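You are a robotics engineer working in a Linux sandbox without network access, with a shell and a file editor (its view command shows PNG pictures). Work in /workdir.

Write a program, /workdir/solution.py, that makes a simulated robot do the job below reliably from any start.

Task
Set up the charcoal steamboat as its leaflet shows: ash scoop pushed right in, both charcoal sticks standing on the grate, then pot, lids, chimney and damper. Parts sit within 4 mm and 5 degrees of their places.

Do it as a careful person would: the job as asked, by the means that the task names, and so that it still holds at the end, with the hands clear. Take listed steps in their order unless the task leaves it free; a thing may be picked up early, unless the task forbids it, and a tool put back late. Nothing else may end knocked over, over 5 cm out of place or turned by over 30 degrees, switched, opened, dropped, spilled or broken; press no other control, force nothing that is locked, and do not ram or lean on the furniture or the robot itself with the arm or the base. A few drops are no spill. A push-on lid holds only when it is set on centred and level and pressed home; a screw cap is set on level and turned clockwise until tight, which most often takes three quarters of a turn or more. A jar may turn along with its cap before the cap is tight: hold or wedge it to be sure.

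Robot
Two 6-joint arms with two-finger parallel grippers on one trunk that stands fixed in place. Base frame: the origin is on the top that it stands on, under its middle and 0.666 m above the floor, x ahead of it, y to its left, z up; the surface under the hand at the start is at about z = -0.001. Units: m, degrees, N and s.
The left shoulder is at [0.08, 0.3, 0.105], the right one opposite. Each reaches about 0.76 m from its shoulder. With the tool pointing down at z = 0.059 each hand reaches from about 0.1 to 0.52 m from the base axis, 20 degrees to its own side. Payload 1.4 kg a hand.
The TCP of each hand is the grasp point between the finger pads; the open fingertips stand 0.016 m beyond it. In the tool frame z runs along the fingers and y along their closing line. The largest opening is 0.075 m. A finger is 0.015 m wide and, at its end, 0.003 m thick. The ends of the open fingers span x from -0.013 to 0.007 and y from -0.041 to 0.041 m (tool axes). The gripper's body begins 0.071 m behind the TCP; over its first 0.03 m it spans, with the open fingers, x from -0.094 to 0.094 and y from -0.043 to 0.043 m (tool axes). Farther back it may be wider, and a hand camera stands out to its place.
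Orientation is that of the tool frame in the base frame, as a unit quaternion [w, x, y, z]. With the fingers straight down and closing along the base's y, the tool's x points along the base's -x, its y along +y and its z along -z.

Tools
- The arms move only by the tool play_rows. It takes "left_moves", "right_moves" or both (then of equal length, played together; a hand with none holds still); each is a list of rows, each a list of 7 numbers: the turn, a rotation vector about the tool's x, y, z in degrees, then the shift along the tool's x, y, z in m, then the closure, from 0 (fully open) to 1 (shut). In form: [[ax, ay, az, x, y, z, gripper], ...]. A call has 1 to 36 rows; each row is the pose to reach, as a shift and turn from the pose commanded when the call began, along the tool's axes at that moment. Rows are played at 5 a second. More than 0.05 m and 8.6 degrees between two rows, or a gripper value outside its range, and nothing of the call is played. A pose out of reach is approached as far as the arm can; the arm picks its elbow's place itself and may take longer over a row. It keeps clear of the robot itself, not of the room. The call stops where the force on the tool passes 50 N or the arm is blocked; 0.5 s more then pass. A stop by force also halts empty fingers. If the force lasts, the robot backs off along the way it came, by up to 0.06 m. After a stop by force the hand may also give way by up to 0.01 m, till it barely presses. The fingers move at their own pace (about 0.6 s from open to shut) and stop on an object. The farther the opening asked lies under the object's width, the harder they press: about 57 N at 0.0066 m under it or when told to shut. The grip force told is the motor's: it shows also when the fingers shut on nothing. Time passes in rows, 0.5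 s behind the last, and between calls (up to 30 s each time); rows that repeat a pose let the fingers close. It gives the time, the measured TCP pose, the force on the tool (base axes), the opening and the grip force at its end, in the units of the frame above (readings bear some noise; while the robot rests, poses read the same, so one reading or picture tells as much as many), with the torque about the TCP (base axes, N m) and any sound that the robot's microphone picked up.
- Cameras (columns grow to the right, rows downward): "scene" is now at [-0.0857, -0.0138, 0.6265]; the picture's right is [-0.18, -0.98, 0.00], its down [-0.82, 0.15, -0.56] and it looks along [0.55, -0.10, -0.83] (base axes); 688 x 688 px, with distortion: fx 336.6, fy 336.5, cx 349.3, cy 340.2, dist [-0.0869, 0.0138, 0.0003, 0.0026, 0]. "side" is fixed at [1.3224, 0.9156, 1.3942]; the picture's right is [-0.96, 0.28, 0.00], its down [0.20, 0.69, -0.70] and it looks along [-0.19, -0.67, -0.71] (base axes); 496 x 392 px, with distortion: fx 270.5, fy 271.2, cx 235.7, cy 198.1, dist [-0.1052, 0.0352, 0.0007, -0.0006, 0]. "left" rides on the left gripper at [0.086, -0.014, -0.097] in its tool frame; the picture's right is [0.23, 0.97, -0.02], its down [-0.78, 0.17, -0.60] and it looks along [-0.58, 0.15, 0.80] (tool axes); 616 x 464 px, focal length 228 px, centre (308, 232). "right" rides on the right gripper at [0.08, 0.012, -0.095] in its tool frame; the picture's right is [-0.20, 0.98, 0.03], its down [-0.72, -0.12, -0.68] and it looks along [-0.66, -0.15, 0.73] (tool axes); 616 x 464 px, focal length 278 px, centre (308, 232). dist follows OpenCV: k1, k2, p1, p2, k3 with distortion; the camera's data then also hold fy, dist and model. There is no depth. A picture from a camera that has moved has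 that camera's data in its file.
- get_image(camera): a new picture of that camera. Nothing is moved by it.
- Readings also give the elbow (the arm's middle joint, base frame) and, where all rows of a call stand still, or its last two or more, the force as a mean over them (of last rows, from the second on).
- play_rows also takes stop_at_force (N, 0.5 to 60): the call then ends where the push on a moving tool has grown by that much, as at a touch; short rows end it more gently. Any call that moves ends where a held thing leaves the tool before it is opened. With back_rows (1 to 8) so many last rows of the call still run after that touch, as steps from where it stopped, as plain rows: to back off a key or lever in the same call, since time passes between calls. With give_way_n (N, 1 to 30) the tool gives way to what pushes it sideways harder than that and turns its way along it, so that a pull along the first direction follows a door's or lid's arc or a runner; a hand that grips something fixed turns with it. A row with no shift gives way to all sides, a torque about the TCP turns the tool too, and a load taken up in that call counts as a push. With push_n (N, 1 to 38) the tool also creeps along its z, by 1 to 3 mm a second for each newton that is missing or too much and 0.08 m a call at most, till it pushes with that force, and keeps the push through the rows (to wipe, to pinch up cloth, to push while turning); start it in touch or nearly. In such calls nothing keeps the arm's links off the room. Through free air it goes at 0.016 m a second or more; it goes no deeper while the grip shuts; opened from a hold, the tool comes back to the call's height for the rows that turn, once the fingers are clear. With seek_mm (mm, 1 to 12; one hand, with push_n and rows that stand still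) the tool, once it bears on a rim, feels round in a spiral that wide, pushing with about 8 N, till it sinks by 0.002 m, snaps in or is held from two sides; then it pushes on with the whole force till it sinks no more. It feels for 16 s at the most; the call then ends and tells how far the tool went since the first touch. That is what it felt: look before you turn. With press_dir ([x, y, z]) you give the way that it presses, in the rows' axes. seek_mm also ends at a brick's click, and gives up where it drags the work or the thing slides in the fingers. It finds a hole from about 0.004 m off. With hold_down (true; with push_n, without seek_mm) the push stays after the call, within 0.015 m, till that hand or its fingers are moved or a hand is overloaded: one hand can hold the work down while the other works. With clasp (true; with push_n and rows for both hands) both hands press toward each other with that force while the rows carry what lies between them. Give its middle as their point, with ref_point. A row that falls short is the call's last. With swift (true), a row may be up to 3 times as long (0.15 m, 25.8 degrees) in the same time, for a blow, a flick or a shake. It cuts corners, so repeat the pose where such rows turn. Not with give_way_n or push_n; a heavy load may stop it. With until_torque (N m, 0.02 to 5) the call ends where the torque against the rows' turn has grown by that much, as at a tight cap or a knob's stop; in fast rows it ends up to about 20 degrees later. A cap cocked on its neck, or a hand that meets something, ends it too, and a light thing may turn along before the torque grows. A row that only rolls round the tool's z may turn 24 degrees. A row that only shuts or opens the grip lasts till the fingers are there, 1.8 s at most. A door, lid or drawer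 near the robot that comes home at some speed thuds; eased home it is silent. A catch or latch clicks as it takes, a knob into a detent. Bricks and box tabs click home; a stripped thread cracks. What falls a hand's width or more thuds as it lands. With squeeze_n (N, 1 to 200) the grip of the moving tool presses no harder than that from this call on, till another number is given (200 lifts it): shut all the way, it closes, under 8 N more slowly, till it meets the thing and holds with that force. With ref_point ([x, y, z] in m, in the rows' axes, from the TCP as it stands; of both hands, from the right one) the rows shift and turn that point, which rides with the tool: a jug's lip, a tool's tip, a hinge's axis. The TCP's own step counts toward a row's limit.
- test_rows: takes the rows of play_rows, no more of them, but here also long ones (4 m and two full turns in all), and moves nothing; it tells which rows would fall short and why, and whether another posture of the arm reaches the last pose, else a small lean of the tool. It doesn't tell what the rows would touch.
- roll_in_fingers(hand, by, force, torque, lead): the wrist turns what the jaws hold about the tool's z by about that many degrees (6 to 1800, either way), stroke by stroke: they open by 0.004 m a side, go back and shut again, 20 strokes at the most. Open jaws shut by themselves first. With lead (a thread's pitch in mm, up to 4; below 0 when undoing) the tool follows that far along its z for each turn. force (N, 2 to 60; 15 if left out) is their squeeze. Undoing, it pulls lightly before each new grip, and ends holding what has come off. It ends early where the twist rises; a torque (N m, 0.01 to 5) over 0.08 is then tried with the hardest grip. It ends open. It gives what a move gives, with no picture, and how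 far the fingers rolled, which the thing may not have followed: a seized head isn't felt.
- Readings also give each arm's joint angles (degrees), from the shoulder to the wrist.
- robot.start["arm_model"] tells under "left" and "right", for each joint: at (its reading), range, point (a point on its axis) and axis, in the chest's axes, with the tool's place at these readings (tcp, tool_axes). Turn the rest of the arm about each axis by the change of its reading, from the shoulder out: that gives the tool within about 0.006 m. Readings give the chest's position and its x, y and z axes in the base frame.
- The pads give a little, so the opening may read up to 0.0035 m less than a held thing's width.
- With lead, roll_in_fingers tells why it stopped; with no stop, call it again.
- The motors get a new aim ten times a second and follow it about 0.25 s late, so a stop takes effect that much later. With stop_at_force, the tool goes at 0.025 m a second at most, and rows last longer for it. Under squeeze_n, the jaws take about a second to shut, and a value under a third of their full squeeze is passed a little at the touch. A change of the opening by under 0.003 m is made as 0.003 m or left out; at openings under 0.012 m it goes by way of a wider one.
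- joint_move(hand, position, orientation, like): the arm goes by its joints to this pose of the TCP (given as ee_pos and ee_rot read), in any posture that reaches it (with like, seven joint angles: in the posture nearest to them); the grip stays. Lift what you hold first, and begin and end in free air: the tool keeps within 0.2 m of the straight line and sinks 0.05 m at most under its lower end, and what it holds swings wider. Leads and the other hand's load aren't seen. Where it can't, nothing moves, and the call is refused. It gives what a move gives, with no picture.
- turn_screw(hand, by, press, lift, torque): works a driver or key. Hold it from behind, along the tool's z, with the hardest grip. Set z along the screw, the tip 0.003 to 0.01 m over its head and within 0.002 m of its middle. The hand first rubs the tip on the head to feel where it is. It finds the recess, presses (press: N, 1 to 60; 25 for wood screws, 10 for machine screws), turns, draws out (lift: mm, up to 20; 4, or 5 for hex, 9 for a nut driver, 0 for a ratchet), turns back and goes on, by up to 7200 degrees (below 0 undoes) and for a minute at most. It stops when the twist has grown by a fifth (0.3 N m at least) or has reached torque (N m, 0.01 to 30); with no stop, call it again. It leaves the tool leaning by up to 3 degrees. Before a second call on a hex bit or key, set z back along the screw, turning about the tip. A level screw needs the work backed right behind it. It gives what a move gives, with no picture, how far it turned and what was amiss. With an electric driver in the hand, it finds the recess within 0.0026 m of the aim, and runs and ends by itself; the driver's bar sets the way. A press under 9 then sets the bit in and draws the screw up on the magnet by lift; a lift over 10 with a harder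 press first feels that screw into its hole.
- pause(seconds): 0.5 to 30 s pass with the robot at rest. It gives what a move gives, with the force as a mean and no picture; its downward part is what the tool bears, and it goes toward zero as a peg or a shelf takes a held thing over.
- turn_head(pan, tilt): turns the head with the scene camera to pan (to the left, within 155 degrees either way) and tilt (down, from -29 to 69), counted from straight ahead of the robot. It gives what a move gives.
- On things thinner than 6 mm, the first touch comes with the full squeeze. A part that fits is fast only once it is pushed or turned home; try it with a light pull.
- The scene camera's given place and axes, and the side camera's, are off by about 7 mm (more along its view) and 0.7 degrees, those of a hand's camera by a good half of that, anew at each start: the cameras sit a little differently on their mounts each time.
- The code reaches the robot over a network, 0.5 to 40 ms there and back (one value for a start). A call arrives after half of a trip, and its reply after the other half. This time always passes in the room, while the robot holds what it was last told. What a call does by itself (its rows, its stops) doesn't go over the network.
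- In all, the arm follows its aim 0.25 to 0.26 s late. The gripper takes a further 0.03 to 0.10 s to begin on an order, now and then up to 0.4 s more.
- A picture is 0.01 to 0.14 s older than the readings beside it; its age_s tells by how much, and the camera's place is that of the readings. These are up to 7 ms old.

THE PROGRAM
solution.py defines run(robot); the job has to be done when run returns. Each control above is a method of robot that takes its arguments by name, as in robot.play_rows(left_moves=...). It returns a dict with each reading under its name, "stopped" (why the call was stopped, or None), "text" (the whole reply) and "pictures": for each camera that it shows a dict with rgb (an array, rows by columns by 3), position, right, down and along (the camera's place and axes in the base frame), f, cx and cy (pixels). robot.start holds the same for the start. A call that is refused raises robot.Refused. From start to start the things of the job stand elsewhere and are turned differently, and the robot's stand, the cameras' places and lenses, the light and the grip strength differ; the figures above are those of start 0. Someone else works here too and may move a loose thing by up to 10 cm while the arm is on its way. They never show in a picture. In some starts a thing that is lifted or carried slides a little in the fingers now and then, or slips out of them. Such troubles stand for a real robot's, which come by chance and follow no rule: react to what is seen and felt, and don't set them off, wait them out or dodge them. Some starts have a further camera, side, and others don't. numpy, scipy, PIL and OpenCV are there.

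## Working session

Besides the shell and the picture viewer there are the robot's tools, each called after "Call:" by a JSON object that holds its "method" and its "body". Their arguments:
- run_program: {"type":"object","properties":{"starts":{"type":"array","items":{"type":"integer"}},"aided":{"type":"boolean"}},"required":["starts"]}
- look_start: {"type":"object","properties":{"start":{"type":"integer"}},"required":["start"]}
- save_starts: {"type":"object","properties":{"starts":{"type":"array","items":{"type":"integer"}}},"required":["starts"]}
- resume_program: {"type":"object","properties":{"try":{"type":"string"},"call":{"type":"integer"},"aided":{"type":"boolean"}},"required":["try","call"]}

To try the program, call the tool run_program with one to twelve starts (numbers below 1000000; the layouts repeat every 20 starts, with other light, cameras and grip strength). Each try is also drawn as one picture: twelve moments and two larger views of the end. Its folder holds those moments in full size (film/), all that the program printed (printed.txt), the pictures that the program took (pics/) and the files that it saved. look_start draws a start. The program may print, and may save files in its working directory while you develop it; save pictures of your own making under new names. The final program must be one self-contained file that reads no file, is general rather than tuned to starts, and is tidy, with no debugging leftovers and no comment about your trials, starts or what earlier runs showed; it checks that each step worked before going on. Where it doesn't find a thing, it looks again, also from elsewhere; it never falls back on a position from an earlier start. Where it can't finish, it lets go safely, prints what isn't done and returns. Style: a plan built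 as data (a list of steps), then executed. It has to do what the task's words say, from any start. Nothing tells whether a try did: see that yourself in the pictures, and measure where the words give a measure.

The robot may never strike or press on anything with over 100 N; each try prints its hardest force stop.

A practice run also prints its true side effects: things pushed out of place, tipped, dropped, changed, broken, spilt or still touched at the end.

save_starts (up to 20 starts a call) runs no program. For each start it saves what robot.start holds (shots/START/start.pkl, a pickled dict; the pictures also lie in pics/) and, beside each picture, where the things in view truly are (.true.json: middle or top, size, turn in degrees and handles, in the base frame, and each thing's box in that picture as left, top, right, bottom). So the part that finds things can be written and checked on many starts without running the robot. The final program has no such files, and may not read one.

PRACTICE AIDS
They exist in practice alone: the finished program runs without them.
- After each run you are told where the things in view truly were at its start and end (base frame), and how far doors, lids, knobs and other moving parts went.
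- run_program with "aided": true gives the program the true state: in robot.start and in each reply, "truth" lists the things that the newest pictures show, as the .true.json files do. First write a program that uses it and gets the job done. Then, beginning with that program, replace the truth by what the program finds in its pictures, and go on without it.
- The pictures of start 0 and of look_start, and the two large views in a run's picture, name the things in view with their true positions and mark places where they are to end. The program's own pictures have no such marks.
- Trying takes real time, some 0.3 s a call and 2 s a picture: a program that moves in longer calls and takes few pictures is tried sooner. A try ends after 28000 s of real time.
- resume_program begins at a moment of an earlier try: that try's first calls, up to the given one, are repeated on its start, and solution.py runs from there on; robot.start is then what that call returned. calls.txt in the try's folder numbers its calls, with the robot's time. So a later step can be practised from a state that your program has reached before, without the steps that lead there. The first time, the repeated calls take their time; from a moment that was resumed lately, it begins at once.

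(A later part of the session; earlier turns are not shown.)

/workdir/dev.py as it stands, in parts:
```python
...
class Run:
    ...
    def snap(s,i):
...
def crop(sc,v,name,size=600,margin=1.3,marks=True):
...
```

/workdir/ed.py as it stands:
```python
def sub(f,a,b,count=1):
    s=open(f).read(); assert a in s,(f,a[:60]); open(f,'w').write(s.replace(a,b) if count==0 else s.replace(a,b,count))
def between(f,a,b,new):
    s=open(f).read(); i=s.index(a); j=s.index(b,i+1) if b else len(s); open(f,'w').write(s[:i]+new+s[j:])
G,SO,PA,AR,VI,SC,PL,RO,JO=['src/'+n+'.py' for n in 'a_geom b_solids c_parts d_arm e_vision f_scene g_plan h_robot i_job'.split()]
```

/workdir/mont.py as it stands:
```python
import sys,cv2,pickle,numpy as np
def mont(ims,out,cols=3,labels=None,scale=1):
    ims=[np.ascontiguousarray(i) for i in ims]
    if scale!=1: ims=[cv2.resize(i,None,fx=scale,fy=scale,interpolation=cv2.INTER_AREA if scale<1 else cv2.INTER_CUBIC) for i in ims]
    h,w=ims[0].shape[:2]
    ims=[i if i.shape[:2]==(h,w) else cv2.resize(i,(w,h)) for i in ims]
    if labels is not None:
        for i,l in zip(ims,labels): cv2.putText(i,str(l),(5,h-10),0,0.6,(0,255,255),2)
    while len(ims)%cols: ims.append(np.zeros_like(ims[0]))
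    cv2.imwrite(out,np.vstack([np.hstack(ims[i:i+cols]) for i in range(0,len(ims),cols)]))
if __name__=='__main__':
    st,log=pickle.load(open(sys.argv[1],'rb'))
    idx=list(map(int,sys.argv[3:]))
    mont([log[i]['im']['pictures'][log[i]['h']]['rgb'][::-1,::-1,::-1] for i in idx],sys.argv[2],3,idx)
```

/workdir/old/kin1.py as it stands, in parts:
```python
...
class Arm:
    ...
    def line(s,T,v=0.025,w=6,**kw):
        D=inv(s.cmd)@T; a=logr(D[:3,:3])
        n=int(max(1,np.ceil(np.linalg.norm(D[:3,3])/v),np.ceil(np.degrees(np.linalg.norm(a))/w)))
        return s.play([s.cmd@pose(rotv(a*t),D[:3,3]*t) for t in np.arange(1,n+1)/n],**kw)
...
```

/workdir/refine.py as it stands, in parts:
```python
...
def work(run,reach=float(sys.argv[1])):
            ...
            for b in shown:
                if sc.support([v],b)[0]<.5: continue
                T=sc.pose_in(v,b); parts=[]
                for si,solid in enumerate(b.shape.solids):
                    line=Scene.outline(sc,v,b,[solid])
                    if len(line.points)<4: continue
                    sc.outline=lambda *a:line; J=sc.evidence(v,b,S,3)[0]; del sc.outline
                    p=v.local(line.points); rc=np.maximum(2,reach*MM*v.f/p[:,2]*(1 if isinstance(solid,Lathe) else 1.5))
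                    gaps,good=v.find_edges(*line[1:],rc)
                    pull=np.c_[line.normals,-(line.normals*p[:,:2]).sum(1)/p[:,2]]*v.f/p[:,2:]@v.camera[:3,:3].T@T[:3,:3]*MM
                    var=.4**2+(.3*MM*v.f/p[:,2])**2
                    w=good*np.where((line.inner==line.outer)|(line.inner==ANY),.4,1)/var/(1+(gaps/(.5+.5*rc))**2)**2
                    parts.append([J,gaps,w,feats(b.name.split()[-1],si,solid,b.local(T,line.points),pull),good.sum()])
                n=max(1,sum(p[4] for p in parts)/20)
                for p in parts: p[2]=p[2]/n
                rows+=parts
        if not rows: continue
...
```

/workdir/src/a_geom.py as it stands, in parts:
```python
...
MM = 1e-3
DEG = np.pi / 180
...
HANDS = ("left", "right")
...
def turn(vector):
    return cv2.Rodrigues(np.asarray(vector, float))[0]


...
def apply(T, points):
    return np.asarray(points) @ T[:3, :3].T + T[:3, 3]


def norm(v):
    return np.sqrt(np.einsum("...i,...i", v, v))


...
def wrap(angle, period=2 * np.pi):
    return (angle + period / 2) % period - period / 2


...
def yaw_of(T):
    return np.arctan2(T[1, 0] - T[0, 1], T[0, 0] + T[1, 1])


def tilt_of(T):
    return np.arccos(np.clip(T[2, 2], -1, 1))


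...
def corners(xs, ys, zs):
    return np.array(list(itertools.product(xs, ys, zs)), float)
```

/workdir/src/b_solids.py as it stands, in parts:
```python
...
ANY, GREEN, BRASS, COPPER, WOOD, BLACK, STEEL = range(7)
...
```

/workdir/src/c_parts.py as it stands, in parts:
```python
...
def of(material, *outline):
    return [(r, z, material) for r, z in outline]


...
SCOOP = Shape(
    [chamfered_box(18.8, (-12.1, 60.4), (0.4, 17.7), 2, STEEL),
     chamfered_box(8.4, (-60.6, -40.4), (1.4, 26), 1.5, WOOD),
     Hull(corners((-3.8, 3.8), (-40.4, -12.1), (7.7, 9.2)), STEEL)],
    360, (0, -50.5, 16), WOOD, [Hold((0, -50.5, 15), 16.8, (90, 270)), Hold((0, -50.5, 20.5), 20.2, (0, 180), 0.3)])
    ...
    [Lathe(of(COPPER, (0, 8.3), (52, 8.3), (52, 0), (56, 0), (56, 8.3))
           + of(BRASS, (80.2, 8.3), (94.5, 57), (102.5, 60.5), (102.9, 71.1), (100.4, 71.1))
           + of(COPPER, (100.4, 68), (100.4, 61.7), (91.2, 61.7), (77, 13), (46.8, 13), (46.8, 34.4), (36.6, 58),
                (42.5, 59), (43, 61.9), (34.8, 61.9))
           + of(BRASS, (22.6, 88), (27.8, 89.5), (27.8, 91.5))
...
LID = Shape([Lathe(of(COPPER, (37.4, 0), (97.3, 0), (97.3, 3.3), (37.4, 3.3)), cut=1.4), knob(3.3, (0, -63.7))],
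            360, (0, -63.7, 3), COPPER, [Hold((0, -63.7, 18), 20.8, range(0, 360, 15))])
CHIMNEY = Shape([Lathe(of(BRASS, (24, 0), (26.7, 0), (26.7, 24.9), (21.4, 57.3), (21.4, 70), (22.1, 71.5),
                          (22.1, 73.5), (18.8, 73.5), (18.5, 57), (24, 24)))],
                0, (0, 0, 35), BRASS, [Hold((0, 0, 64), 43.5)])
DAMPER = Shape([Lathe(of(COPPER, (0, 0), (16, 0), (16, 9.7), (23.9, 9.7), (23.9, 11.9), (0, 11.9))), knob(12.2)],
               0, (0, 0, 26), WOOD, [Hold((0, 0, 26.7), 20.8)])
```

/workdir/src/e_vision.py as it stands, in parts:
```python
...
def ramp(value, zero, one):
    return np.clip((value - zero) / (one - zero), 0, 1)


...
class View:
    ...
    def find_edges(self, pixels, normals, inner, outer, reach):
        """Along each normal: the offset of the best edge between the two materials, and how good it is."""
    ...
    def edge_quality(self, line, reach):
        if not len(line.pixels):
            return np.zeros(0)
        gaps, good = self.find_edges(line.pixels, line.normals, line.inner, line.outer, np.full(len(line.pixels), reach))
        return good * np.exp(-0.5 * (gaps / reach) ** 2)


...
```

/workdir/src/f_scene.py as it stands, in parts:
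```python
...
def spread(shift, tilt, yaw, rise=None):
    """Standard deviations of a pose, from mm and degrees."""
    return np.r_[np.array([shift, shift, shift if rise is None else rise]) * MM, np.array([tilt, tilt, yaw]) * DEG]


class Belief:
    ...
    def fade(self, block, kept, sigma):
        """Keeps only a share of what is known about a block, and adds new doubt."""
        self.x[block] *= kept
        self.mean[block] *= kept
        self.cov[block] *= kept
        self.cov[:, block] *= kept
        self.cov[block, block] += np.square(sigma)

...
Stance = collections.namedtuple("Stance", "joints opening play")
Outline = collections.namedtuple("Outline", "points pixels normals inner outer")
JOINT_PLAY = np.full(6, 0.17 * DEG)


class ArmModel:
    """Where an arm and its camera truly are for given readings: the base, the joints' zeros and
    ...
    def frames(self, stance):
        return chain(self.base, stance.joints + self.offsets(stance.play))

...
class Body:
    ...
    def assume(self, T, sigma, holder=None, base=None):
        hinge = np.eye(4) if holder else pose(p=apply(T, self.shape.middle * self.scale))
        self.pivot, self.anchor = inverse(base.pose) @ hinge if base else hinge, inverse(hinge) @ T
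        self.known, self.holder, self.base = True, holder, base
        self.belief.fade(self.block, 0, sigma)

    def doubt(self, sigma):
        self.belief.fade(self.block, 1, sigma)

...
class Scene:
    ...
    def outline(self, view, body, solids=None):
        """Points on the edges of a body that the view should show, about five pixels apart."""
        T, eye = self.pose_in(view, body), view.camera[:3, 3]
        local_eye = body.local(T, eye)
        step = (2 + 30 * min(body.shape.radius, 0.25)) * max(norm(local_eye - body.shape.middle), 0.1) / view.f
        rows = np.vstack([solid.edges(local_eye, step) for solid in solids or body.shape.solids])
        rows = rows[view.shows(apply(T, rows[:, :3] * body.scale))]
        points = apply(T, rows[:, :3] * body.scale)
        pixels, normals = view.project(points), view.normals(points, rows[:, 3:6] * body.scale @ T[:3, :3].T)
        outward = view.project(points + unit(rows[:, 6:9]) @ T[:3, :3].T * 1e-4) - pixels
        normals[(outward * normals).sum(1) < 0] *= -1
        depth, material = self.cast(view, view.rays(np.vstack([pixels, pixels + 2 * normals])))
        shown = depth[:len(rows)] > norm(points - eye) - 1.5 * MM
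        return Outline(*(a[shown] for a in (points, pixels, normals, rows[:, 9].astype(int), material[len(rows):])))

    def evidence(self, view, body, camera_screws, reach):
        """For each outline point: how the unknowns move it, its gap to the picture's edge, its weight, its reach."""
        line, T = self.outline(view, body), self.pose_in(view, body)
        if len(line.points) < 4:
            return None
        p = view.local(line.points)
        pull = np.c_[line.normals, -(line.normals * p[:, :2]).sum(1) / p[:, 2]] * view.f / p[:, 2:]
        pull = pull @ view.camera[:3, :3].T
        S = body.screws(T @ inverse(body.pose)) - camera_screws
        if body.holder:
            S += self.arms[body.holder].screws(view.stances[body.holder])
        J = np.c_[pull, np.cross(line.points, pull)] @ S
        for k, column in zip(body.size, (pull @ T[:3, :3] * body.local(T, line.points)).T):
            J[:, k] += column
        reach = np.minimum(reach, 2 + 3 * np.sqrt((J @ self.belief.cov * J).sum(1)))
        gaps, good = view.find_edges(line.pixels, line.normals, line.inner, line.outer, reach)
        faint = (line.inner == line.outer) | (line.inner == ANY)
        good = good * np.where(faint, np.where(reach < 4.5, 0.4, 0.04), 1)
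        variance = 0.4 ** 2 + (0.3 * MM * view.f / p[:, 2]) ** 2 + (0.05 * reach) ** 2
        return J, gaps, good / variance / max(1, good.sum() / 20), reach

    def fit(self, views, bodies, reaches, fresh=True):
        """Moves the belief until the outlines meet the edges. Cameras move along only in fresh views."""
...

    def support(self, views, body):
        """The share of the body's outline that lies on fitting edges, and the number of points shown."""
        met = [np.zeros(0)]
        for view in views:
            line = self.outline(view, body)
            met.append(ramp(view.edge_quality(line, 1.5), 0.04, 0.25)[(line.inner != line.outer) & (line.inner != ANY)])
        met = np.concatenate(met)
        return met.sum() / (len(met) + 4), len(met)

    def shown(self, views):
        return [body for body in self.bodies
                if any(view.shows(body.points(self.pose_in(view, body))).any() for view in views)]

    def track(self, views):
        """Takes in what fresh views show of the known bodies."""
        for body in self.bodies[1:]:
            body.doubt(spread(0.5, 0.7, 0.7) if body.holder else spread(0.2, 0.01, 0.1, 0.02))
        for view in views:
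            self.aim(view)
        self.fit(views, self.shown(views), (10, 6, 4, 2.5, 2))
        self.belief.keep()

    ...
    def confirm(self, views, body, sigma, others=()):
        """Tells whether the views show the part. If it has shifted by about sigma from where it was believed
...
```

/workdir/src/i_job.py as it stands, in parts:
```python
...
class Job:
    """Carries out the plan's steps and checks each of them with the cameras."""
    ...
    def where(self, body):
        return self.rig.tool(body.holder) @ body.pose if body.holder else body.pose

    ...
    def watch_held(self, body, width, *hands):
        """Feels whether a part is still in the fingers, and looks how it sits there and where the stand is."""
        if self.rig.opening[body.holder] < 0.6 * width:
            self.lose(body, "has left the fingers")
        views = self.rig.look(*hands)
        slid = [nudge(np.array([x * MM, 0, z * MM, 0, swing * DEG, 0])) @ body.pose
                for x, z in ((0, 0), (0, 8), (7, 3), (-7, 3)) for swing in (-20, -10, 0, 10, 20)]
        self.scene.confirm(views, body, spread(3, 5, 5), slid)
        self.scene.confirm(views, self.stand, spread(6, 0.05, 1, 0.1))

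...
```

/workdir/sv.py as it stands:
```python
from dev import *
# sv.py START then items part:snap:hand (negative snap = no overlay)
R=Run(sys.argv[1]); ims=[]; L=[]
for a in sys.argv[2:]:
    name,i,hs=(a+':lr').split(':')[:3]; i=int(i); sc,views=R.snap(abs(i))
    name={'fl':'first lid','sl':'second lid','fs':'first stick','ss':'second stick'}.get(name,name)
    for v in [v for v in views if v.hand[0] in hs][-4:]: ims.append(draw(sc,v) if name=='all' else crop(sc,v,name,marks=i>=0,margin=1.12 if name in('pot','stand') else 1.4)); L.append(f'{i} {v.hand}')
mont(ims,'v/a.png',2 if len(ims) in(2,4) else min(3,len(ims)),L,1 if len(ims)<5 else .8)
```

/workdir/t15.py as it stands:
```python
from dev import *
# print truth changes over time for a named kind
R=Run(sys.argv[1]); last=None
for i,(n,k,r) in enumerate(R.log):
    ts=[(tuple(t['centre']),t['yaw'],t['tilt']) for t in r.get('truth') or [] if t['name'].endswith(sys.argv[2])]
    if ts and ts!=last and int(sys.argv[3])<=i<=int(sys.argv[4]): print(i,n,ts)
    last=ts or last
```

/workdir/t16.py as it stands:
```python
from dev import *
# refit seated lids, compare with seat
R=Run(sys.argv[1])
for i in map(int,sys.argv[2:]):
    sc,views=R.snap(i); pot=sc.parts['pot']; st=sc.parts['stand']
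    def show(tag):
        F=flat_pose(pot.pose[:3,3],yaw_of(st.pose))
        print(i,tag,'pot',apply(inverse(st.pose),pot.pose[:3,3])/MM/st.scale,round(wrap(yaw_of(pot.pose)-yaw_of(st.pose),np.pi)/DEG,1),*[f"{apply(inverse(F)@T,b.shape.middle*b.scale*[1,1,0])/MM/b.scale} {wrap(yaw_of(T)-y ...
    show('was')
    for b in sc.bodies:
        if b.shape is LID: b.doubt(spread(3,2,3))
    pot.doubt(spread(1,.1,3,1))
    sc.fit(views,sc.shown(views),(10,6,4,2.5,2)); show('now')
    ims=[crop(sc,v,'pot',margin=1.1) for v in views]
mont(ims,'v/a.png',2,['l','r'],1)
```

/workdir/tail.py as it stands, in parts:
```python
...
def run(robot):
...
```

View /workdir/v/a.png

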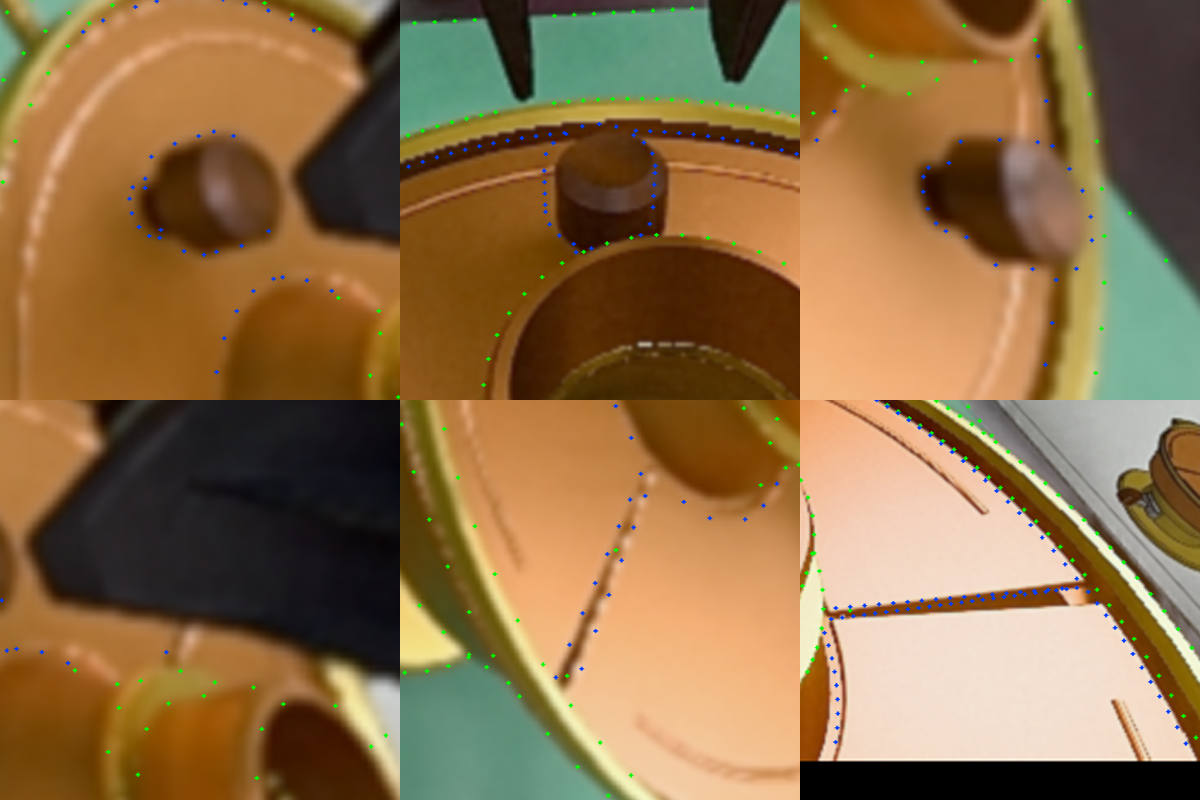

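```bash
cd /workdir && python - <<'E'
from ed import *
sub(PA,'of(COPPER, (100.4, 61.9), (91.2, 61.9), (77, 13), (46.8, 13), (46.8, 34.4), (36.6, 58), (42.5, 59),\n                (43, 61.9)','of(COPPER, (100.4, 68), (100.4, 61.7), (91.2, 61.7), (77, 13), (46.8, 13), (46.8, 34.4), (36.6, 58),\n                (42.5, 59), (43, 61.9)')
E
python t16.py 24 160 162 164 180 182; python t16.py 23 110 114 130 134 136 139 141; python refine.py 2 014_start22 014_start24 014_start25 014_start29 | grep -E '^(lid|pot)'; python t15.py 23 lid 195 250
```

```text
160 was pot [ 0.95 -0.9  65.8 ] -0.2 [49.69 -0.34 74.82] 0.3 0.1 s0.82
160 now pot [ 0.97 -0.89 65.72] 0.4 [49.08  0.42 74.85] 1.1 0.2 s0.79
162 was pot [ 0.97 -0.94 65.81] -0.3 [51.93  0.01 63.69] -0.0 1.2 s0.83
162 now pot [ 0.87 -0.97 65.56] 0.3 [51.93 -0.7  63.98] -0.4 1.3 s0.87
164 was pot [ 0.95 -0.85 65.82] -0.3 [51.91 -0.62 63.93] -0.2 1.4 s0.73
164 now pot [ 0.83 -0.82 65.5 ] 0.3 [49.45  0.27 62.69] 0.3 1.8 s0.86
180 was pot [ 1.12 -0.87 65.78] -1.0 [-50.46  -0.91  64.97] -1.0 0.7 s0.86 [51.77  1.07 63.83] -0.2 0.3 s0.62
180 now pot [ 1.14 -0.86 65.56] -0.1 [-49.52  -1.89  65.5 ] -0.8 1.2 s0.87 [48.14 -1.33 63.83] -1.4 3.0 s0.77
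182 was pot [ 1.13 -0.75 65.8 ] -1.1 [-50.85  -2.74  65.11] -0.1 1.7 s0.78 [51.67  0.91 63.85] -0.3 0.3 s0.66
182 now pot [ 1.22 -0.71 65.57] -0.1 [-50.36  -1.02  63.41] 0.6 2.6 s0.85 [48.03 -1.5  63.8 ] -1.4 3.2 s0.77
110 was pot [-0.05 -0.83 66.29] -0.2 [51.87 -1.11 63.6 ] 0.7 0.3 s0.86
110 now pot [ 0.29 -0.79 66.01] -0.4 [51.72 -1.3  63.67] 0.9 0.4 s0.87
114 was pot [-0.18 -1.03 66.31] -0.1 [52.4  -0.71 63.3 ] 1.5 0.7 s0.73
114 now pot [-0.67 -1.1  65.53] -0.1 [51.94 -0.21 64.06] 1.3 1.2 s0.75
130 was pot [ 1.04 -1.98 66.36] -0.1 [50.71  0.68 61.45] 1.3 0.1 s0.86 [-49.66   0.22  74.81] -0.1 0.1 s0.74
130 now pot [ 0.99 -2.19 66.28] 1.9 [50.34  0.87 61.63] 1.6 0.2 s0.87 [-49.39   0.43  75.02] 0.8 0.3 s0.80
134 was pot [ 1.24 -2.01 66.35] -0.1 [50.46  0.93 61.48] 1.3 0.1 s0.87 [-47.11   0.39  68.01] 0.2 1.0 s0.65
134 now pot [ 1.11 -2.01 66.06] 1.0 [50.22  1.03 61.76] 1.5 0.2 s0.87 [-45.93  -0.38  68.58] -0.3 0.9 s0.73
136 was pot [ 1.33 -2.1  66.35] -0.1 [50.55  0.85 61.49] 1.3 0.2 s0.87 [-50.03   0.82  68.3 ] 0.3 0.8 s0.56
136 now pot [ 1.29 -2.17 66.24] 1.1 [50.16  0.81 61.72] 1.5 0.3 s0.87 [-52.89   2.63  66.7 ] -2.2 1.5 s0.56
139 was pot [ 1.48 -2.09 66.34] -0.0 [50.47  0.95 61.51] 1.3 0.2 s0.89 [-50.64  -0.34  63.88] -0.8 1.4 s0.53
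139 now pot [ 1.5  -1.96 65.97] 0.8 [50.08  0.93 61.96] 1.1 0.4 s0.88 [-48.17  -1.59  63.05] -1.7 5.0 s0.67
141 was pot [ 1.55 -2.11 66.33] -0.1 [50.45  1.   61.53] 1.2 0.2 s0.87 [-50.94   0.03  62.63] -0.4 3.0 s0.61
141 now pot [ 1.68 -2.04 65.83] 1.4 [49.88  1.02 62.11] 1.2 0.5 s0.89 [-47.95  -1.07  62.81] 4.2 4.3 s0.75
lid 0: (37.4+0.1,0.0-0.0) (97.3-0.0,0.0+0.3) (97.3-0.0,3.3-0.0) (37.4-0.0,3.3+0.0) cut+0.3±0.2
lid 1: (5.5-0.0,3.3+0.2) (5.5+0.3,7.3+0.0?) (10.4-0.0,12.0+0.1) (10.4+0.1,23.6-0.2) (8.0-0.3,26.3+0.2) y-0.0±0.2
pot 0: (56.0-0.2?,0.0+0.3) (80.2+0.3,8.3+0.1) (94.5+0.3?,57.0+0.1?) (102.5-0.2,60.5-0.5) (102.9+0.3,71.1-0.2) (100.4+0.2,71.1-0.1) (100.4-0.2,68.0-0.7) (91.2+0.2?,61.7+0.1?) (46.8+0.1?,13.0+0.0?) (46.8+0.2,34.4-0.1?) (42.5-0.3,59.0-0.2) (43.0+0.3,61.9+0.3) (34.8+0.1?,61.9+0.0?) (22.6+0.3,88.0+0.0) (27.8-0.1,89.5+0.0) (27.8+0.0,91.5-0.0) (22.9+0.1,91.5-0.3) (22.9-0.0,110.0-0.0) (19.7+0.3,110.4+0.3) 
pot 1: hr-0.0±0.1 hx-0.4±0.2 hyi+0.2±0.5 hyo-0.0±0.5 hzi-1.4±0.6 hzo+0.6±0.4
198 play_rows [((0.391, -0.109, 0.02), 102.0, 0), ((0.278, 0.079, 0.157), -1.0, 0)]
201 play_rows [((0.391, -0.109, 0.02), 102.0, 0), ((0.279, 0.078, 0.145), -1.0, 0)]
204 play_rows [((0.391, -0.109, 0.02), 102.0, 0), ((0.279, 0.078, 0.145), 0.0, 0)]
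218 play_rows [((0.392, -0.11, 0.06), 102.0, 0), ((0.279, 0.078, 0.145), 0.0, 0)]
220 play_rows [((0.301, 0.157, 0.248), 180.0, 17), ((0.279, 0.078, 0.145), 0.0, 0)]
221 play_rows [((0.28, 0.173, 0.18), 178.0, 0), ((0.279, 0.078, 0.145), 0.0, 0)]
224 play_rows [((0.28, 0.173, 0.157), 178.0, 0), ((0.279, 0.078, 0.145), 0.0, 0)]
227 play_rows [((0.28, 0.172, 0.157), 178.0, 1), ((0.279, 0.078, 0.145), 0.0, 0)]
230 play_rows [((0.281, 0.171, 0.157), 179.0, 1), ((0.279, 0.078, 0.145), 0.0, 0)]
233 play_rows [((0.279, 0.171, 0.15), 179.0, 1), ((0.279, 0.078, 0.145), 0.0, 0)]
236 play_rows [((0.281, 0.169, 0.15), 179.0, 1), ((0.279, 0.078, 0.145), 0.0, 0)]
239 play_rows [((0.282, 0.171, 0.15), 179.0, 2), ((0.279, 0.078, 0.145), 0.0, 0)]
242 play_rows [((0.28, 0.169, 0.146), -177.0, 1), ((0.279, 0.077, 0.145), -1.0, 0)]
245 play_rows [((0.28, 0.169, 0.146), -177.0, 2), ((0.279, 0.077, 0.145), -1.0, 0)]
```

```bash
cd /workdir && python sv.py 23 pot:130 pot:136
```

```text
(no output)
```

View /workdir/v/a.png

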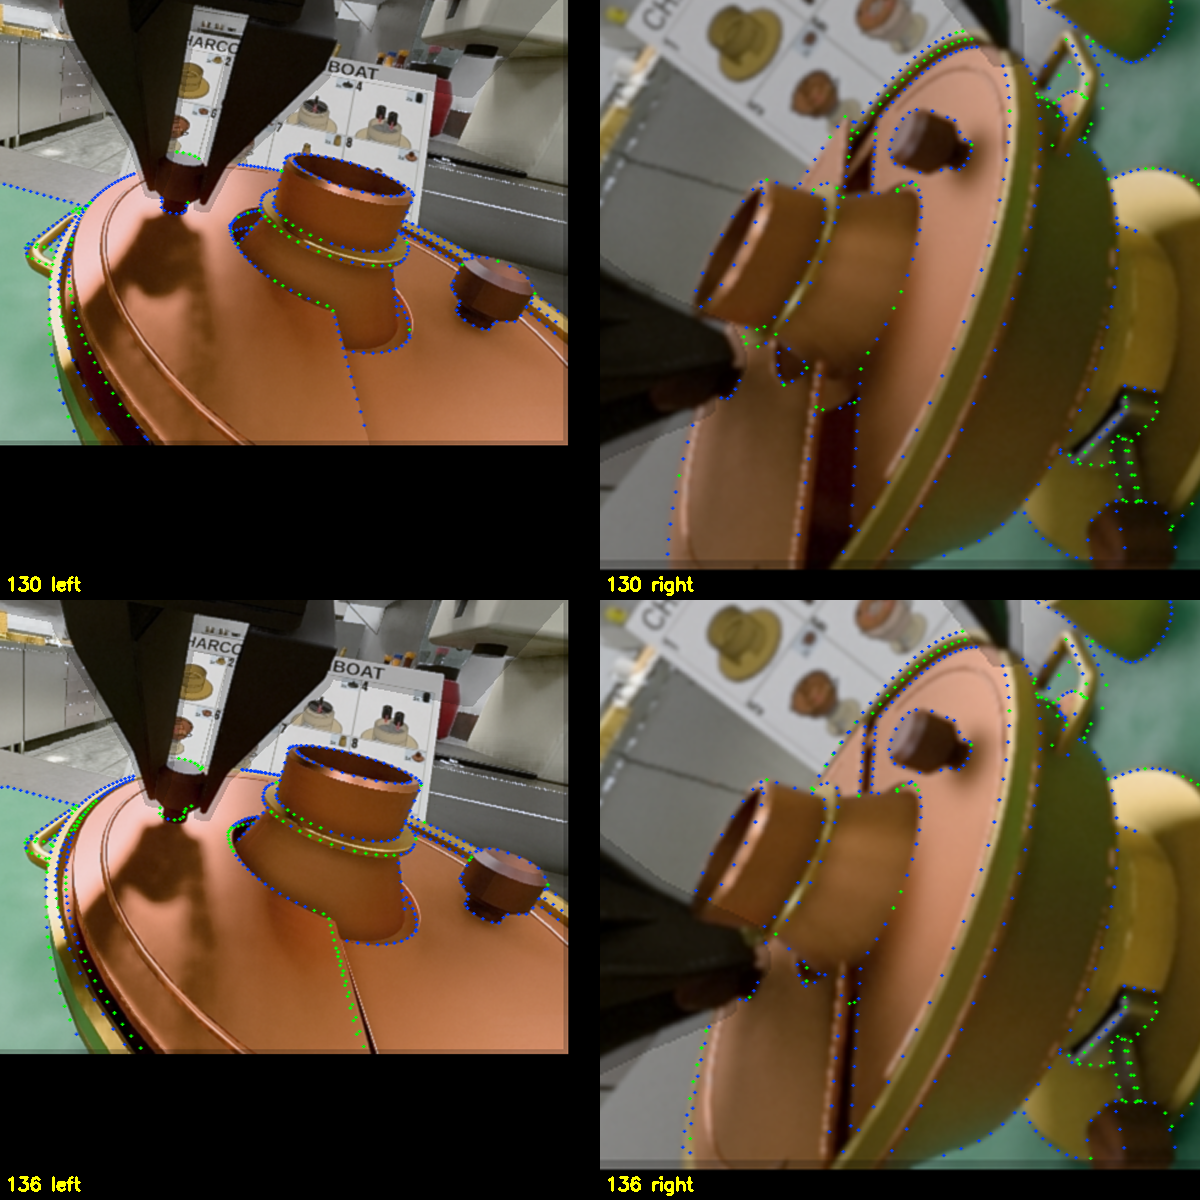

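```bash
cd /workdir && python - <<'E'
from ed import *
sub(PA,'(100.4, 68)','(100.4, 67.2)')
sub(PA,'cut=1.4','cut=1.5')
sub(PA,'(102.5, 60.5), (102.9, 71.1), (100.4, 71.1)','(102.4, 60.2), (103.1, 71), (100.5, 71)')
sub(PA,'120.4','120.2',0); sub(PA,'50.2)','50.5)',0); sub(PA,'48.5)','47.5)',0)
E
cat > t18.py <<'E'
from dev import *
np.set_printoptions(precision=1)
KINDS=sys.argv[1].split(','); VERB='-v' in sys.argv; RUNS=[a for a in sys.argv[2:] if a[0]!='-'] or ['010_start20','010_start21','014_start22','014_start23','014_start24','014_start25','014_start29']
if os.environ.get('X'): exec(os.environ['X'])
class FakeRig:
    def look(s,*h): s.scene.track(s.v); return s.v
    def tool(s,h): return s.scene.arms[h].frames(s.v[0].stances[h])[6]
def work(run):
    R=Run(run); sc=None; out=[]; txt=[]
    def true(kind,call,near):
        for n,k,r in R.log[call::-1]+[(0,0,R.start)]:
            ts=[t for t in r.get('truth') or [] if t['name'].endswith(kind) and norm(t['centre']-near)<.04]
            if ts: return min(ts,key=lambda t:norm(t['centre']-near))
    for i,s in enumerate(R.snaps):
        if s[0]!=0: continue
        held=[n for n,b in s[2].parts.items() if b.holder and b.known and n.split()[-1] in KINDS]
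        if not held and sc is None: continue
        fresh,views=R.snap(i)
        if sc is None: sc=fresh; body=sc.parts[held[0]]; job=Job.__new__(Job); job.rig=FakeRig(); job.scene=job.rig.scene=sc; job.stand=sc.parts['stand']; sc.parts['pot'].doubt(spread(.5,.1,2,.3))
        else:
            for h in HANDS:
                kept=.98*np.exp(-norm(views[0].stances[h].joints-last[h].joints)/(70*DEG)); sc.belief.fade(sc.arms[h].play,kept,JOINT_PLAY*np.sqrt(1-kept**2))
        if not held:
            if job.where(body)[2,3]<.03 and body.shape is not SCOOP or not fresh.parts[body.name].known: sc=None; continue
            job.released(body) if hasattr(job,'released') else body.assume(job.where(body),spread(1.2,1.5,2))
        last=views[0].stances; job.rig.v=views; job.rig.opening={h:1 for h in HANDS}
        if held: job.watch_held(body,0,*HANDS)
        else: sc.confirm(job.rig.look(),body,spread(3,4,4))
        ref=sc.parts['pot' if body.shape in(LID,CHIMNEY) else 'chimney' if body.shape is DAMPER else 'stand']; T=job.where(body); m=apply(T,body.shape.middle*body.scale)
        tr=true(ref.name,views[-1].call,ref.middle); ts=true('stand',views[-1].call,job.stand.middle)
        tb=tr and true(body.name.split()[-1],views[-1].call,m+tr['centre']-ref.middle)
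        if len(views)==2 and tb:
            dy=ts['yaw']*DEG-yaw_of(job.stand.pose)
            e=(turn(Z*dy)@(m-ref.middle)-(np.array(tb['centre'])-tr['centre']))/MM
            ey=wrap(yaw_of(T)+dy-tb['yaw']*DEG,body.shape.period)/DEG if body.shape.period else 0
            et=min(tilt_of(T)/DEG,180-tilt_of(T)/DEG)-min(tb['tilt'],180-tb['tilt'])
            out.append((body.name.split()[-1],bool(held),np.r_[norm(e[:2]),e[2],ey,et])); txt.append(f'{run[-2:]} {i} {body.name} {"held" if held else "free"} {e} {ey:.1f} {et:.1f} s{sc.support(views,body)[0]:.2f}')
            if os.environ.get('SHOW')==str(i): mont([crop(sc,v,ref.name,margin=1.1) for v in views],'v/a.png',2,['l','r'],1)
        if not held: sc=None
    return out,txt
if __name__=='__main__':
    import multiprocessing as mp
    res=mp.Pool(2).map(work,RUNS,1); out=[o for r in res for o in r[0]]; txt=[o for r in res for o in r[1]]
    for o,t in zip(out,txt):
        if VERB or ('-b' in sys.argv and np.abs(o[2]).max()>3): print(t)
    for k in KINDS:
        for h in(True,False):
            E=np.array([o[2] for o in out if o[:2]==(k,h)])
            if len(E): print(k,'held' if h else 'free',len(E),'rms xy z yaw tilt',np.sqrt((E**2).mean(0)).round(2).tolist(),'mean z %.1f'%E[:,1].mean(),'max',np.abs(E).max(0))
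E
time python t18.py lid -b
```

```text
22 147 second lid held [-0.3 -0.5  3.5] -0.2 0.5 s0.92
23 109 first lid held [-2.5 -1.7  2.8] 1.2 1.0 s0.90
23 138 second lid held [ 0.  -0.7  0.8] -0.3 3.7 s0.71
23 140 second lid free [ 0.2 -0.2  0.5] 3.0 1.6 s0.79
lid held 96 rms xy z yaw tilt [1.06, 1.11, 0.66, 0.79] mean z 0.8 max [3.  3.5 1.6 3.7]
lid free 19 rms xy z yaw tilt [1.14, 1.35, 0.92, 1.14] mean z 0.8 max [2.8 2.8 3.  2.3]
real	0m49.579s
user	1m33.953s
sys	0m0.936s
```

```bash
cd /workdir && SHOW=147 python t18.py lid -v 014_start22 | tail -14
```

```text
22 143 second lid held [ 1.2 -1.   0.4] 0.1 -0.8 s0.92
22 145 second lid held [ 0.1 -1.2  0.4] -0.8 -0.2 s0.92
22 147 second lid held [-0.3 -0.5  3.5] -0.2 0.5 s0.92
22 149 second lid free [-2.2  1.7  2.8] -0.7 2.0 s0.77
22 157 second lid held [0.9 1.5 1. ] -1.2 0.3 s0.88
22 159 second lid held [1.1 0.7 1.1] -0.3 0.7 s0.90
22 161 second lid held [0.3 0.2 1.4] 0.6 0.2 s0.92
22 163 second lid held [ 0.6 -0.4  1. ] 1.3 0.1 s0.90
22 165 second lid held [-0.1  0.4  1.3] 0.5 0.4 s0.88
22 167 second lid held [0.1 0.5 1.7] -0.6 1.3 s0.90
22 169 second lid held [-0.7  1.1  1.8] -0.6 0.8 s0.81
22 171 second lid free [-0.7  1.2  1.7] -0.7 1.6 s0.84
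lid held 22 rms xy z yaw tilt [1.09, 1.26, 0.64, 0.7] mean z 1.0 max [1.7 3.5 1.3 1.5]
lid free 4 rms xy z yaw tilt [1.71, 1.99, 0.95, 2.06] mean z 1.9 max [2.8 2.8 1.5 2.3]
```

View /workdir/v/a.png

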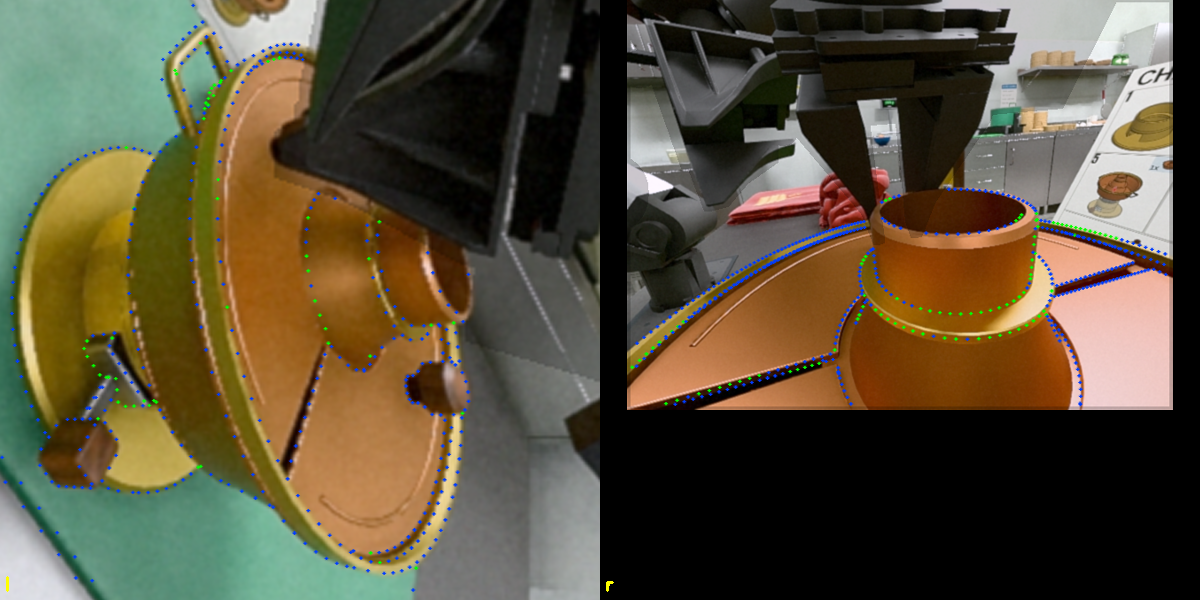

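```bash
cd /workdir && python - <<'E'
from ed import *
between(SO,'            z = self.a[:, 1].min() if o[1]','        rows[:, :3] += self.at','''            levels = [self.a[:, 1].max(), self.a[:, 1].min()][:1 + (o[1] > -self.cut)]
            cut = corners(np.r_[radii, -radii], [-self.cut], levels)
            rest = np.tile(np.r_[X, Y, self.material[0]], (len(cut), 1))
            rows = np.vstack([rows[rows[:, 1] < -self.cut], np.c_[cut, rest]])
''')
E
grep -n -A3 "def corners" src/a_geom.py; python t18.py lid -b; python - <<'E'
from ed import *
sub(SC,'''        gaps, good = view.find_edges(line.pixels, line.normals, line.inner, line.outer, reach)
        faint = (line.inner == line.outer) | (line.inner == ANY)
        good = good * np.where(faint, np.where(reach < 4.5, 0.4, 0.04), 1)
''','''        faint = (line.inner == line.outer) | (line.inner == ANY)
        trust = np.where(faint, np.where(reach < 4.5, 0.4, 0.04), 1)
        reach = np.where(faint, np.minimum(reach, 1 + 1.2 * MM * view.f / p[:, 2]), reach)
        gaps, good = view.find_edges(line.pixels, line.normals, line.inner, line.outer, reach)
        good = good * trust
''')
E
python t18.py lid -b
```

```text
90:def corners(xs, ys, zs):
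91-    return np.array(list(itertools.product(xs, ys, zs)), float)
92-
22 169 second lid held [-2.   1.8  3.3] -1.7 0.9 s0.95
22 171 second lid free [-3.1  2.8  3.1] -1.0 1.5 s0.84
23 131 second lid held [0.9 2.1 0.8] -5.5 2.1 s0.64
23 133 second lid held [-0.5  0.2  0.8] -6.5 1.3 s0.77
23 135 second lid held [-1.   1.3  0.9] -7.1 1.4 s0.71
23 138 second lid held [-1.2  0.7  0.5] -8.2 1.8 s0.70
23 140 second lid free [-1.   0.8 -0.1] -6.3 3.9 s0.72
lid held 96 rms xy z yaw tilt [1.09, 0.87, 1.56, 0.64] mean z 0.6 max [3.  3.3 8.2 2.6]
lid free 19 rms xy z yaw tilt [1.33, 1.11, 1.56, 1.03] mean z 0.5 max [4.2 3.1 6.3 3.9]
22 169 second lid held [-1.6  0.6  3.7] -0.7 0.5 s0.93
22 171 second lid free [-3.   2.7  3. ] -0.9 1.4 s0.84
23 131 second lid held [2.2 2.8 0.5] -2.9 0.8 s0.71
23 133 second lid held [0.9 1.  0.4] -4.2 -0.4 s0.73
23 135 second lid held [0.4 2.2 0.3] -4.8 0.4 s0.67
23 138 second lid held [-2.3 -0.1  0.5] -9.8 2.4 s0.64
23 140 second lid free [-1.4  0.6 -0.1] -7.2 4.2 s0.72
lid held 96 rms xy z yaw tilt [1.11, 0.95, 1.37, 0.61] mean z 0.6 max [3.5 3.7 9.8 2.4]
lid free 19 rms xy z yaw tilt [1.4, 1.17, 1.8, 1.3] mean z 0.6 max [4.1 3.  7.2 4.2]
```

```bash
cd /workdir && python - <<'E'
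from ed import *
sub(JO,'self.scene.confirm(views, body, spread(3, 5, 5), slid)','self.scene.confirm(views, body, SLIDE, slid)')
sub(SC,'JOINT_PLAY = np.full(6, 0.17 * DEG)\n','JOINT_PLAY = np.full(6, 0.17 * DEG)\nSLIDE = np.r_[np.array([3, 0.6, 3]) * MM, np.array([1.2, 5, 1.2]) * DEG]\nCREEP = np.r_[np.array([0.4, 0.2, 0.4]) * MM, np.array([0.5, 0.7, 0.5]) * DEG]\n')
sub(SC,'body.doubt(spread(0.5, 0.7, 0.7) if','body.doubt(CREEP if')
between(SC,'    def support(self','    def shown(','''    def support(self, views, body):
        """The share of the body's outline that lies on fitting edges, and the number of points that must show.
        Faint edges count only where they are met."""
        met, faint = [], []
        for view in views:
            line = self.outline(view, body)
            met.append(ramp(view.edge_quality(line, 1.5), 0.04, 0.25))
            faint.append(line.faint)
        met, faint = np.concatenate(met), np.concatenate(faint)
        bonus = 0.5 * met[faint].sum()
        return (met[~faint].sum() + bonus) / ((~faint).sum() + bonus + 4), (~faint).sum()

''')
sub(SC,'"points pixels normals inner outer")','"points pixels normals inner outer faint")')
sub(SC,'''        return Outline(*(a[shown] for a in (points, pixels, normals, rows[:, 9].astype(int), material[len(rows):])))''','''        inner, outer = rows[:, 9].astype(int), material[len(rows):]
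        return Outline(*(a[shown] for a in (points, pixels, normals, inner, outer, (inner == outer) | (inner == ANY))))''')
sub(SC,'''        faint = (line.inner == line.outer) | (line.inner == ANY)
        trust = np.where(faint,''','''        trust = np.where(line.faint,''')
sub(SC,'reach = np.where(faint, np.minimum','reach = np.where(line.faint, np.minimum')
for f in('dev.py','t17.py'): sub(f,'*l[1:]','*l[1:5]',0)
sub('refine.py','*line[1:]','*line[1:5]')
E
SHOW=131 python t18.py lid -b
```

```text
lid held 96 rms xy z yaw tilt [0.92, 0.8, 0.6, 0.47] mean z 0.6 max [1.8 1.7 1.4 1.2]
lid free 19 rms xy z yaw tilt [0.79, 0.57, 0.88, 0.35] mean z 0.3 max [1.5 1.3 2.8 0.9]
```

```bash
cd /workdir && time python t18.py scoop,grate,stick,pot,chimney,damper -b
```

```text
20 79 second stick held [1.  3.8 1.5] 1.3 0.5 s0.83
24 107 second stick held [-0.4  0.5 -0.1] 18.6 -1.3 s0.83
24 109 second stick held [ 0.3 -0.2 -0.5] 26.7 -1.6 s0.86
24 111 second stick held [-0.4 -0.1 -0.3] -12.8 -1.7 s0.85
24 113 second stick held [-2.2  8.7 -2.8] 12.5 5.1 s0.77
24 116 second stick held [-1.7  8.4 -3.9] -22.1 -2.1 s0.66
24 118 second stick held [-0.2  0.  -0. ] 27.2 -0.1 s0.83
24 121 second stick held [-0.8  0.8  0.6] 13.0 -0.4 s0.86
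24 123 second stick held [0.2 0.7 0.7] -16.1 -0.6 s0.85
24 125 second stick held [0.2 0.1 0.2] 9.0 -0.5 s0.69
24 127 second stick held [-0.3  0.8  0.3] 10.3 -0.6 s0.74
24 129 second stick held [-0.2 -0.   0.4] 13.2 -0.7 s0.77
24 131 second stick free [-0.3 -0.4  0.3] 29.7 0.1 s0.76
29 101 second stick held [-0.3 -0.5 -0.2] -3.6 -0.3 s0.83
29 103 second stick held [-0.5 -0.4 -0.6] -10.7 0.3 s0.79
29 105 second stick held [ 0.2 -0.2 -0.6] -16.2 0.4 s0.82
29 107 second stick held [ 0.2 -0.4 -0.6] 19.1 0.1 s0.81
29 109 second stick held [-0.5 -0.3  0. ] 6.2 0.1 s0.77
29 111 second stick held [ 0.2 -0.9  0.1] 25.5 -0.3 s0.83
scoop held 66 rms xy z yaw tilt [0.99, 0.82, 0.39, 0.75] mean z -0.6 max [1.9 1.8 1.  1.9]
scoop free 8 rms xy z yaw tilt [0.5, 0.74, 0.45, 0.64] mean z -0.4 max [0.6 1.9 1.  1.2]
grate held 24 rms xy z yaw tilt [0.65, 0.51, 0.48, 0.44] mean z -0.2 max [1.2 0.9 1.2 0.8]
grate free 7 rms xy z yaw tilt [0.53, 0.77, 0.53, 0.23] mean z -0.5 max [0.8 1.2 0.9 0.3]
stick held 86 rms xy z yaw tilt [1.53, 0.7, 7.55, 0.8] mean z -0.1 max [ 9.   3.9 27.2  5.1]
stick free 15 rms xy z yaw tilt [0.62, 0.44, 7.75, 0.34] mean z 0.2 max [ 1.   0.9 29.7  0.5]
pot held 30 rms xy z yaw tilt [0.61, 0.87, 0.56, 0.34] mean z -0.8 max [1.8 1.5 1.4 0.6]
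pot free 7 rms xy z yaw tilt [0.91, 0.96, 1.15, 0.13] mean z -0.9 max [1.3 1.6 2.8 0.2]
chimney held 28 rms xy z yaw tilt [0.99, 0.92, 0.0, 0.48] mean z 0.8 max [2.  1.6 0.  1. ]
chimney free 6 rms xy z yaw tilt [1.09, 1.15, 0.0, 0.85] mean z 1.1 max [1.8 1.6 0.  1.9]
damper held 26 rms xy z yaw tilt [0.95, 0.67, 0.0, 0.81] mean z -0.6 max [2.2 1.1 0.  1.8]
damper free 6 rms xy z yaw tilt [0.62, 0.49, 0.0, 0.78] mean z -0.3 max [0.7 0.7 0.  1.2]
real	2m0.501s
user	3m19.203s
sys	0m0.687s
```

```bash
cd /workdir && python t15.py 25 pot 0 190; grep -E "MOVE|pot:" runs/014_start25/notes.txt | sed -E 's/(look [0-9]+ [lr ]+).*(pot:[^ ]+).*/\1 \2/' | cut -c1-60 | sed -n 1,52p | awk '{printf "%s | ", $0}'; python - <<'E'
from dev import *
for s in (24,25):
    R=Run(s); print([(t['name'],t['centre'],t['yaw']) for t in R.start['truth'] if t['name'].split()[-1] in('pot','stick','stand')])
print([ (t['name'],list(t)) for t in R.start['truth']][8:])
E
```

```text
0 get_image [((0.447, 0.284, 0.069), 91.0, 0)]
24 play_rows [((0.436, 0.211, 0.069), 91.0, 0)]
186 play_rows [((0.437, 0.211, 0.07), 91.0, 0)]
187 play_rows [((0.433, 0.212, 0.106), 91.0, 1)]
189 play_rows [((0.333, 0.031, 0.199), 96.0, 1)]
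[24 67s]   look 0 l r  pot:9/8 | [24 68s] MOVE scoop right cost 4.6 to [ 331.3 -128.4   -0.5] | [49 126s] MOVE scoop right cost 2.6 to [295.8  27.9  13.9] t | [64 170s]   look 26 l r  pot:-/1 | [68 180s]   look 28 l r  pot:-/1 | [71 183s]   look 30 l r  pot:-/1 | [74 187s]   look 32 l r  pot:-/1 | [77 191s]   look 34 l r  pot:-/1 | [87 212s]   look 40 l r  pot:-/1 | [87 212s] MOVE grate left cost 0.1 to [336.2  30.2  52.2] ti | [91 223s]   look 42 l  pot:1 | [95 228s]   look 44 l  pot:0 | [98 235s]   look 46 l  pot:1 | [101 245s]   look 48 l r  pot:0/1 | [105 251s]   look 50 l r  pot:0/1 | [108 258s]   look 52 l r  pot:0/1 | [112 266s]   look 54 l r  pot:0/0 | [112 269s] MOVE first stick left cost 1.4 to [336.    8.5  5 | [115 276s]   look 56 l  pot:1 | [119 281s]   look 58 l  pot:1 | [122 288s]   look 60 l  pot:0 | [125 296s]   look 62 l r  pot:-/1 | [138 318s]   look 70 l r  pot:-/1 | [138 328s] MOVE second stick left cost 3.7 to [333.8  51.7   | [152 367s]   look 78 l r  pot:-/1 | [156 373s]   look 80 l r  pot:-/1 | [159 377s]   look 82 l r  pot:-/1 | [162 381s]   look 84 l r  pot:-/1 | [165 386s]   look 86 l r  pot:-/1 | [169 397s]   look 88 l r  pot:-/0 | [169 397s] MOVE pot left cost 0.3 to [335.6  30.2  75.8] til | [172 404s]   look 90 l  pot:0 | [179 415s] MOVE pot left cost 0.3 to [335.6  30.   75.8] til | [182 422s]   look 97 l  pot:8 | [186 427s]   look 99 l  pot:8 | [204 469s]   look 109 l r  pot:8/7 | [204 470s] MOVE second lid right cost 0.2 to [336.9  28.2 14 | [218 500s]   look 117 l r  pot:7/7 | [222 507s]   look 119 l r  pot:8/7 | [225 511s]   look 121 l r  pot:8/8 | [228 517s]   look 123 l r  pot:8/8 | [232 525s]   look 125 l r  pot:8/8 | [232 525s] MOVE second lid right cost 0.2 to [337.2  28.8 14 | [235 529s]   look 127 r  pot:8 | [239 534s]   look 129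 r  pot:7 | [242 543s]   look 131 r  pot:7 | [245 546s]   look 133 l r  pot:7/7 | [248 552s]   look 135 l r  pot:8/7 | [251 556s]   look 137 l r  pot:8/8 | [254 562s]   look 139 l r  pot:9/8 | [258 571s]   look 141 l r  pot:8/7 | [258 572s] MOVE second lid right cost 0.2 to [337.1  28.8 14 | [('charcoal stick', [0.137, 0.232, 0.003], 85.0), ('charcoal stick', [0.23, 0.206, 0.022], 100.0), ('steamboat pot', [0.373, 0.162, 0.053], 126.0), ('steamboat stand', [0.279, -0.055, 0.037], -89.0)]
[('charcoal stick', [0.264, 0.353, 0.031], 60.0), ('charcoal stick', [0.152, 0.387, 0.018], -5.0), ('steamboat pot', [0.447, 0.284, 0.069], 91.0), ('steamboat stand', [0.338, 0.029, 0.049], -87.0)]
[('damper', ['name', 'centre', 'size', 'yaw', 'tilt', 'foot_top_z']), ('steamboat stand', ['name', 'centre', 'size', 'yaw', 'tilt', 'foot_top_z']), ('steamboat board', ['name', 'centre', 'size', 'yaw', 'tilt', 'foot_top_z']), ('staff t-shirt', ['name', 'centre', 'corners', 'top_z', 'own_corners', 'lies_open', 'neck']), ('steamboat leaflet', ['name', 'centre', 'size', 'yaw', 'tilt', 'foot_top_z'])]
```

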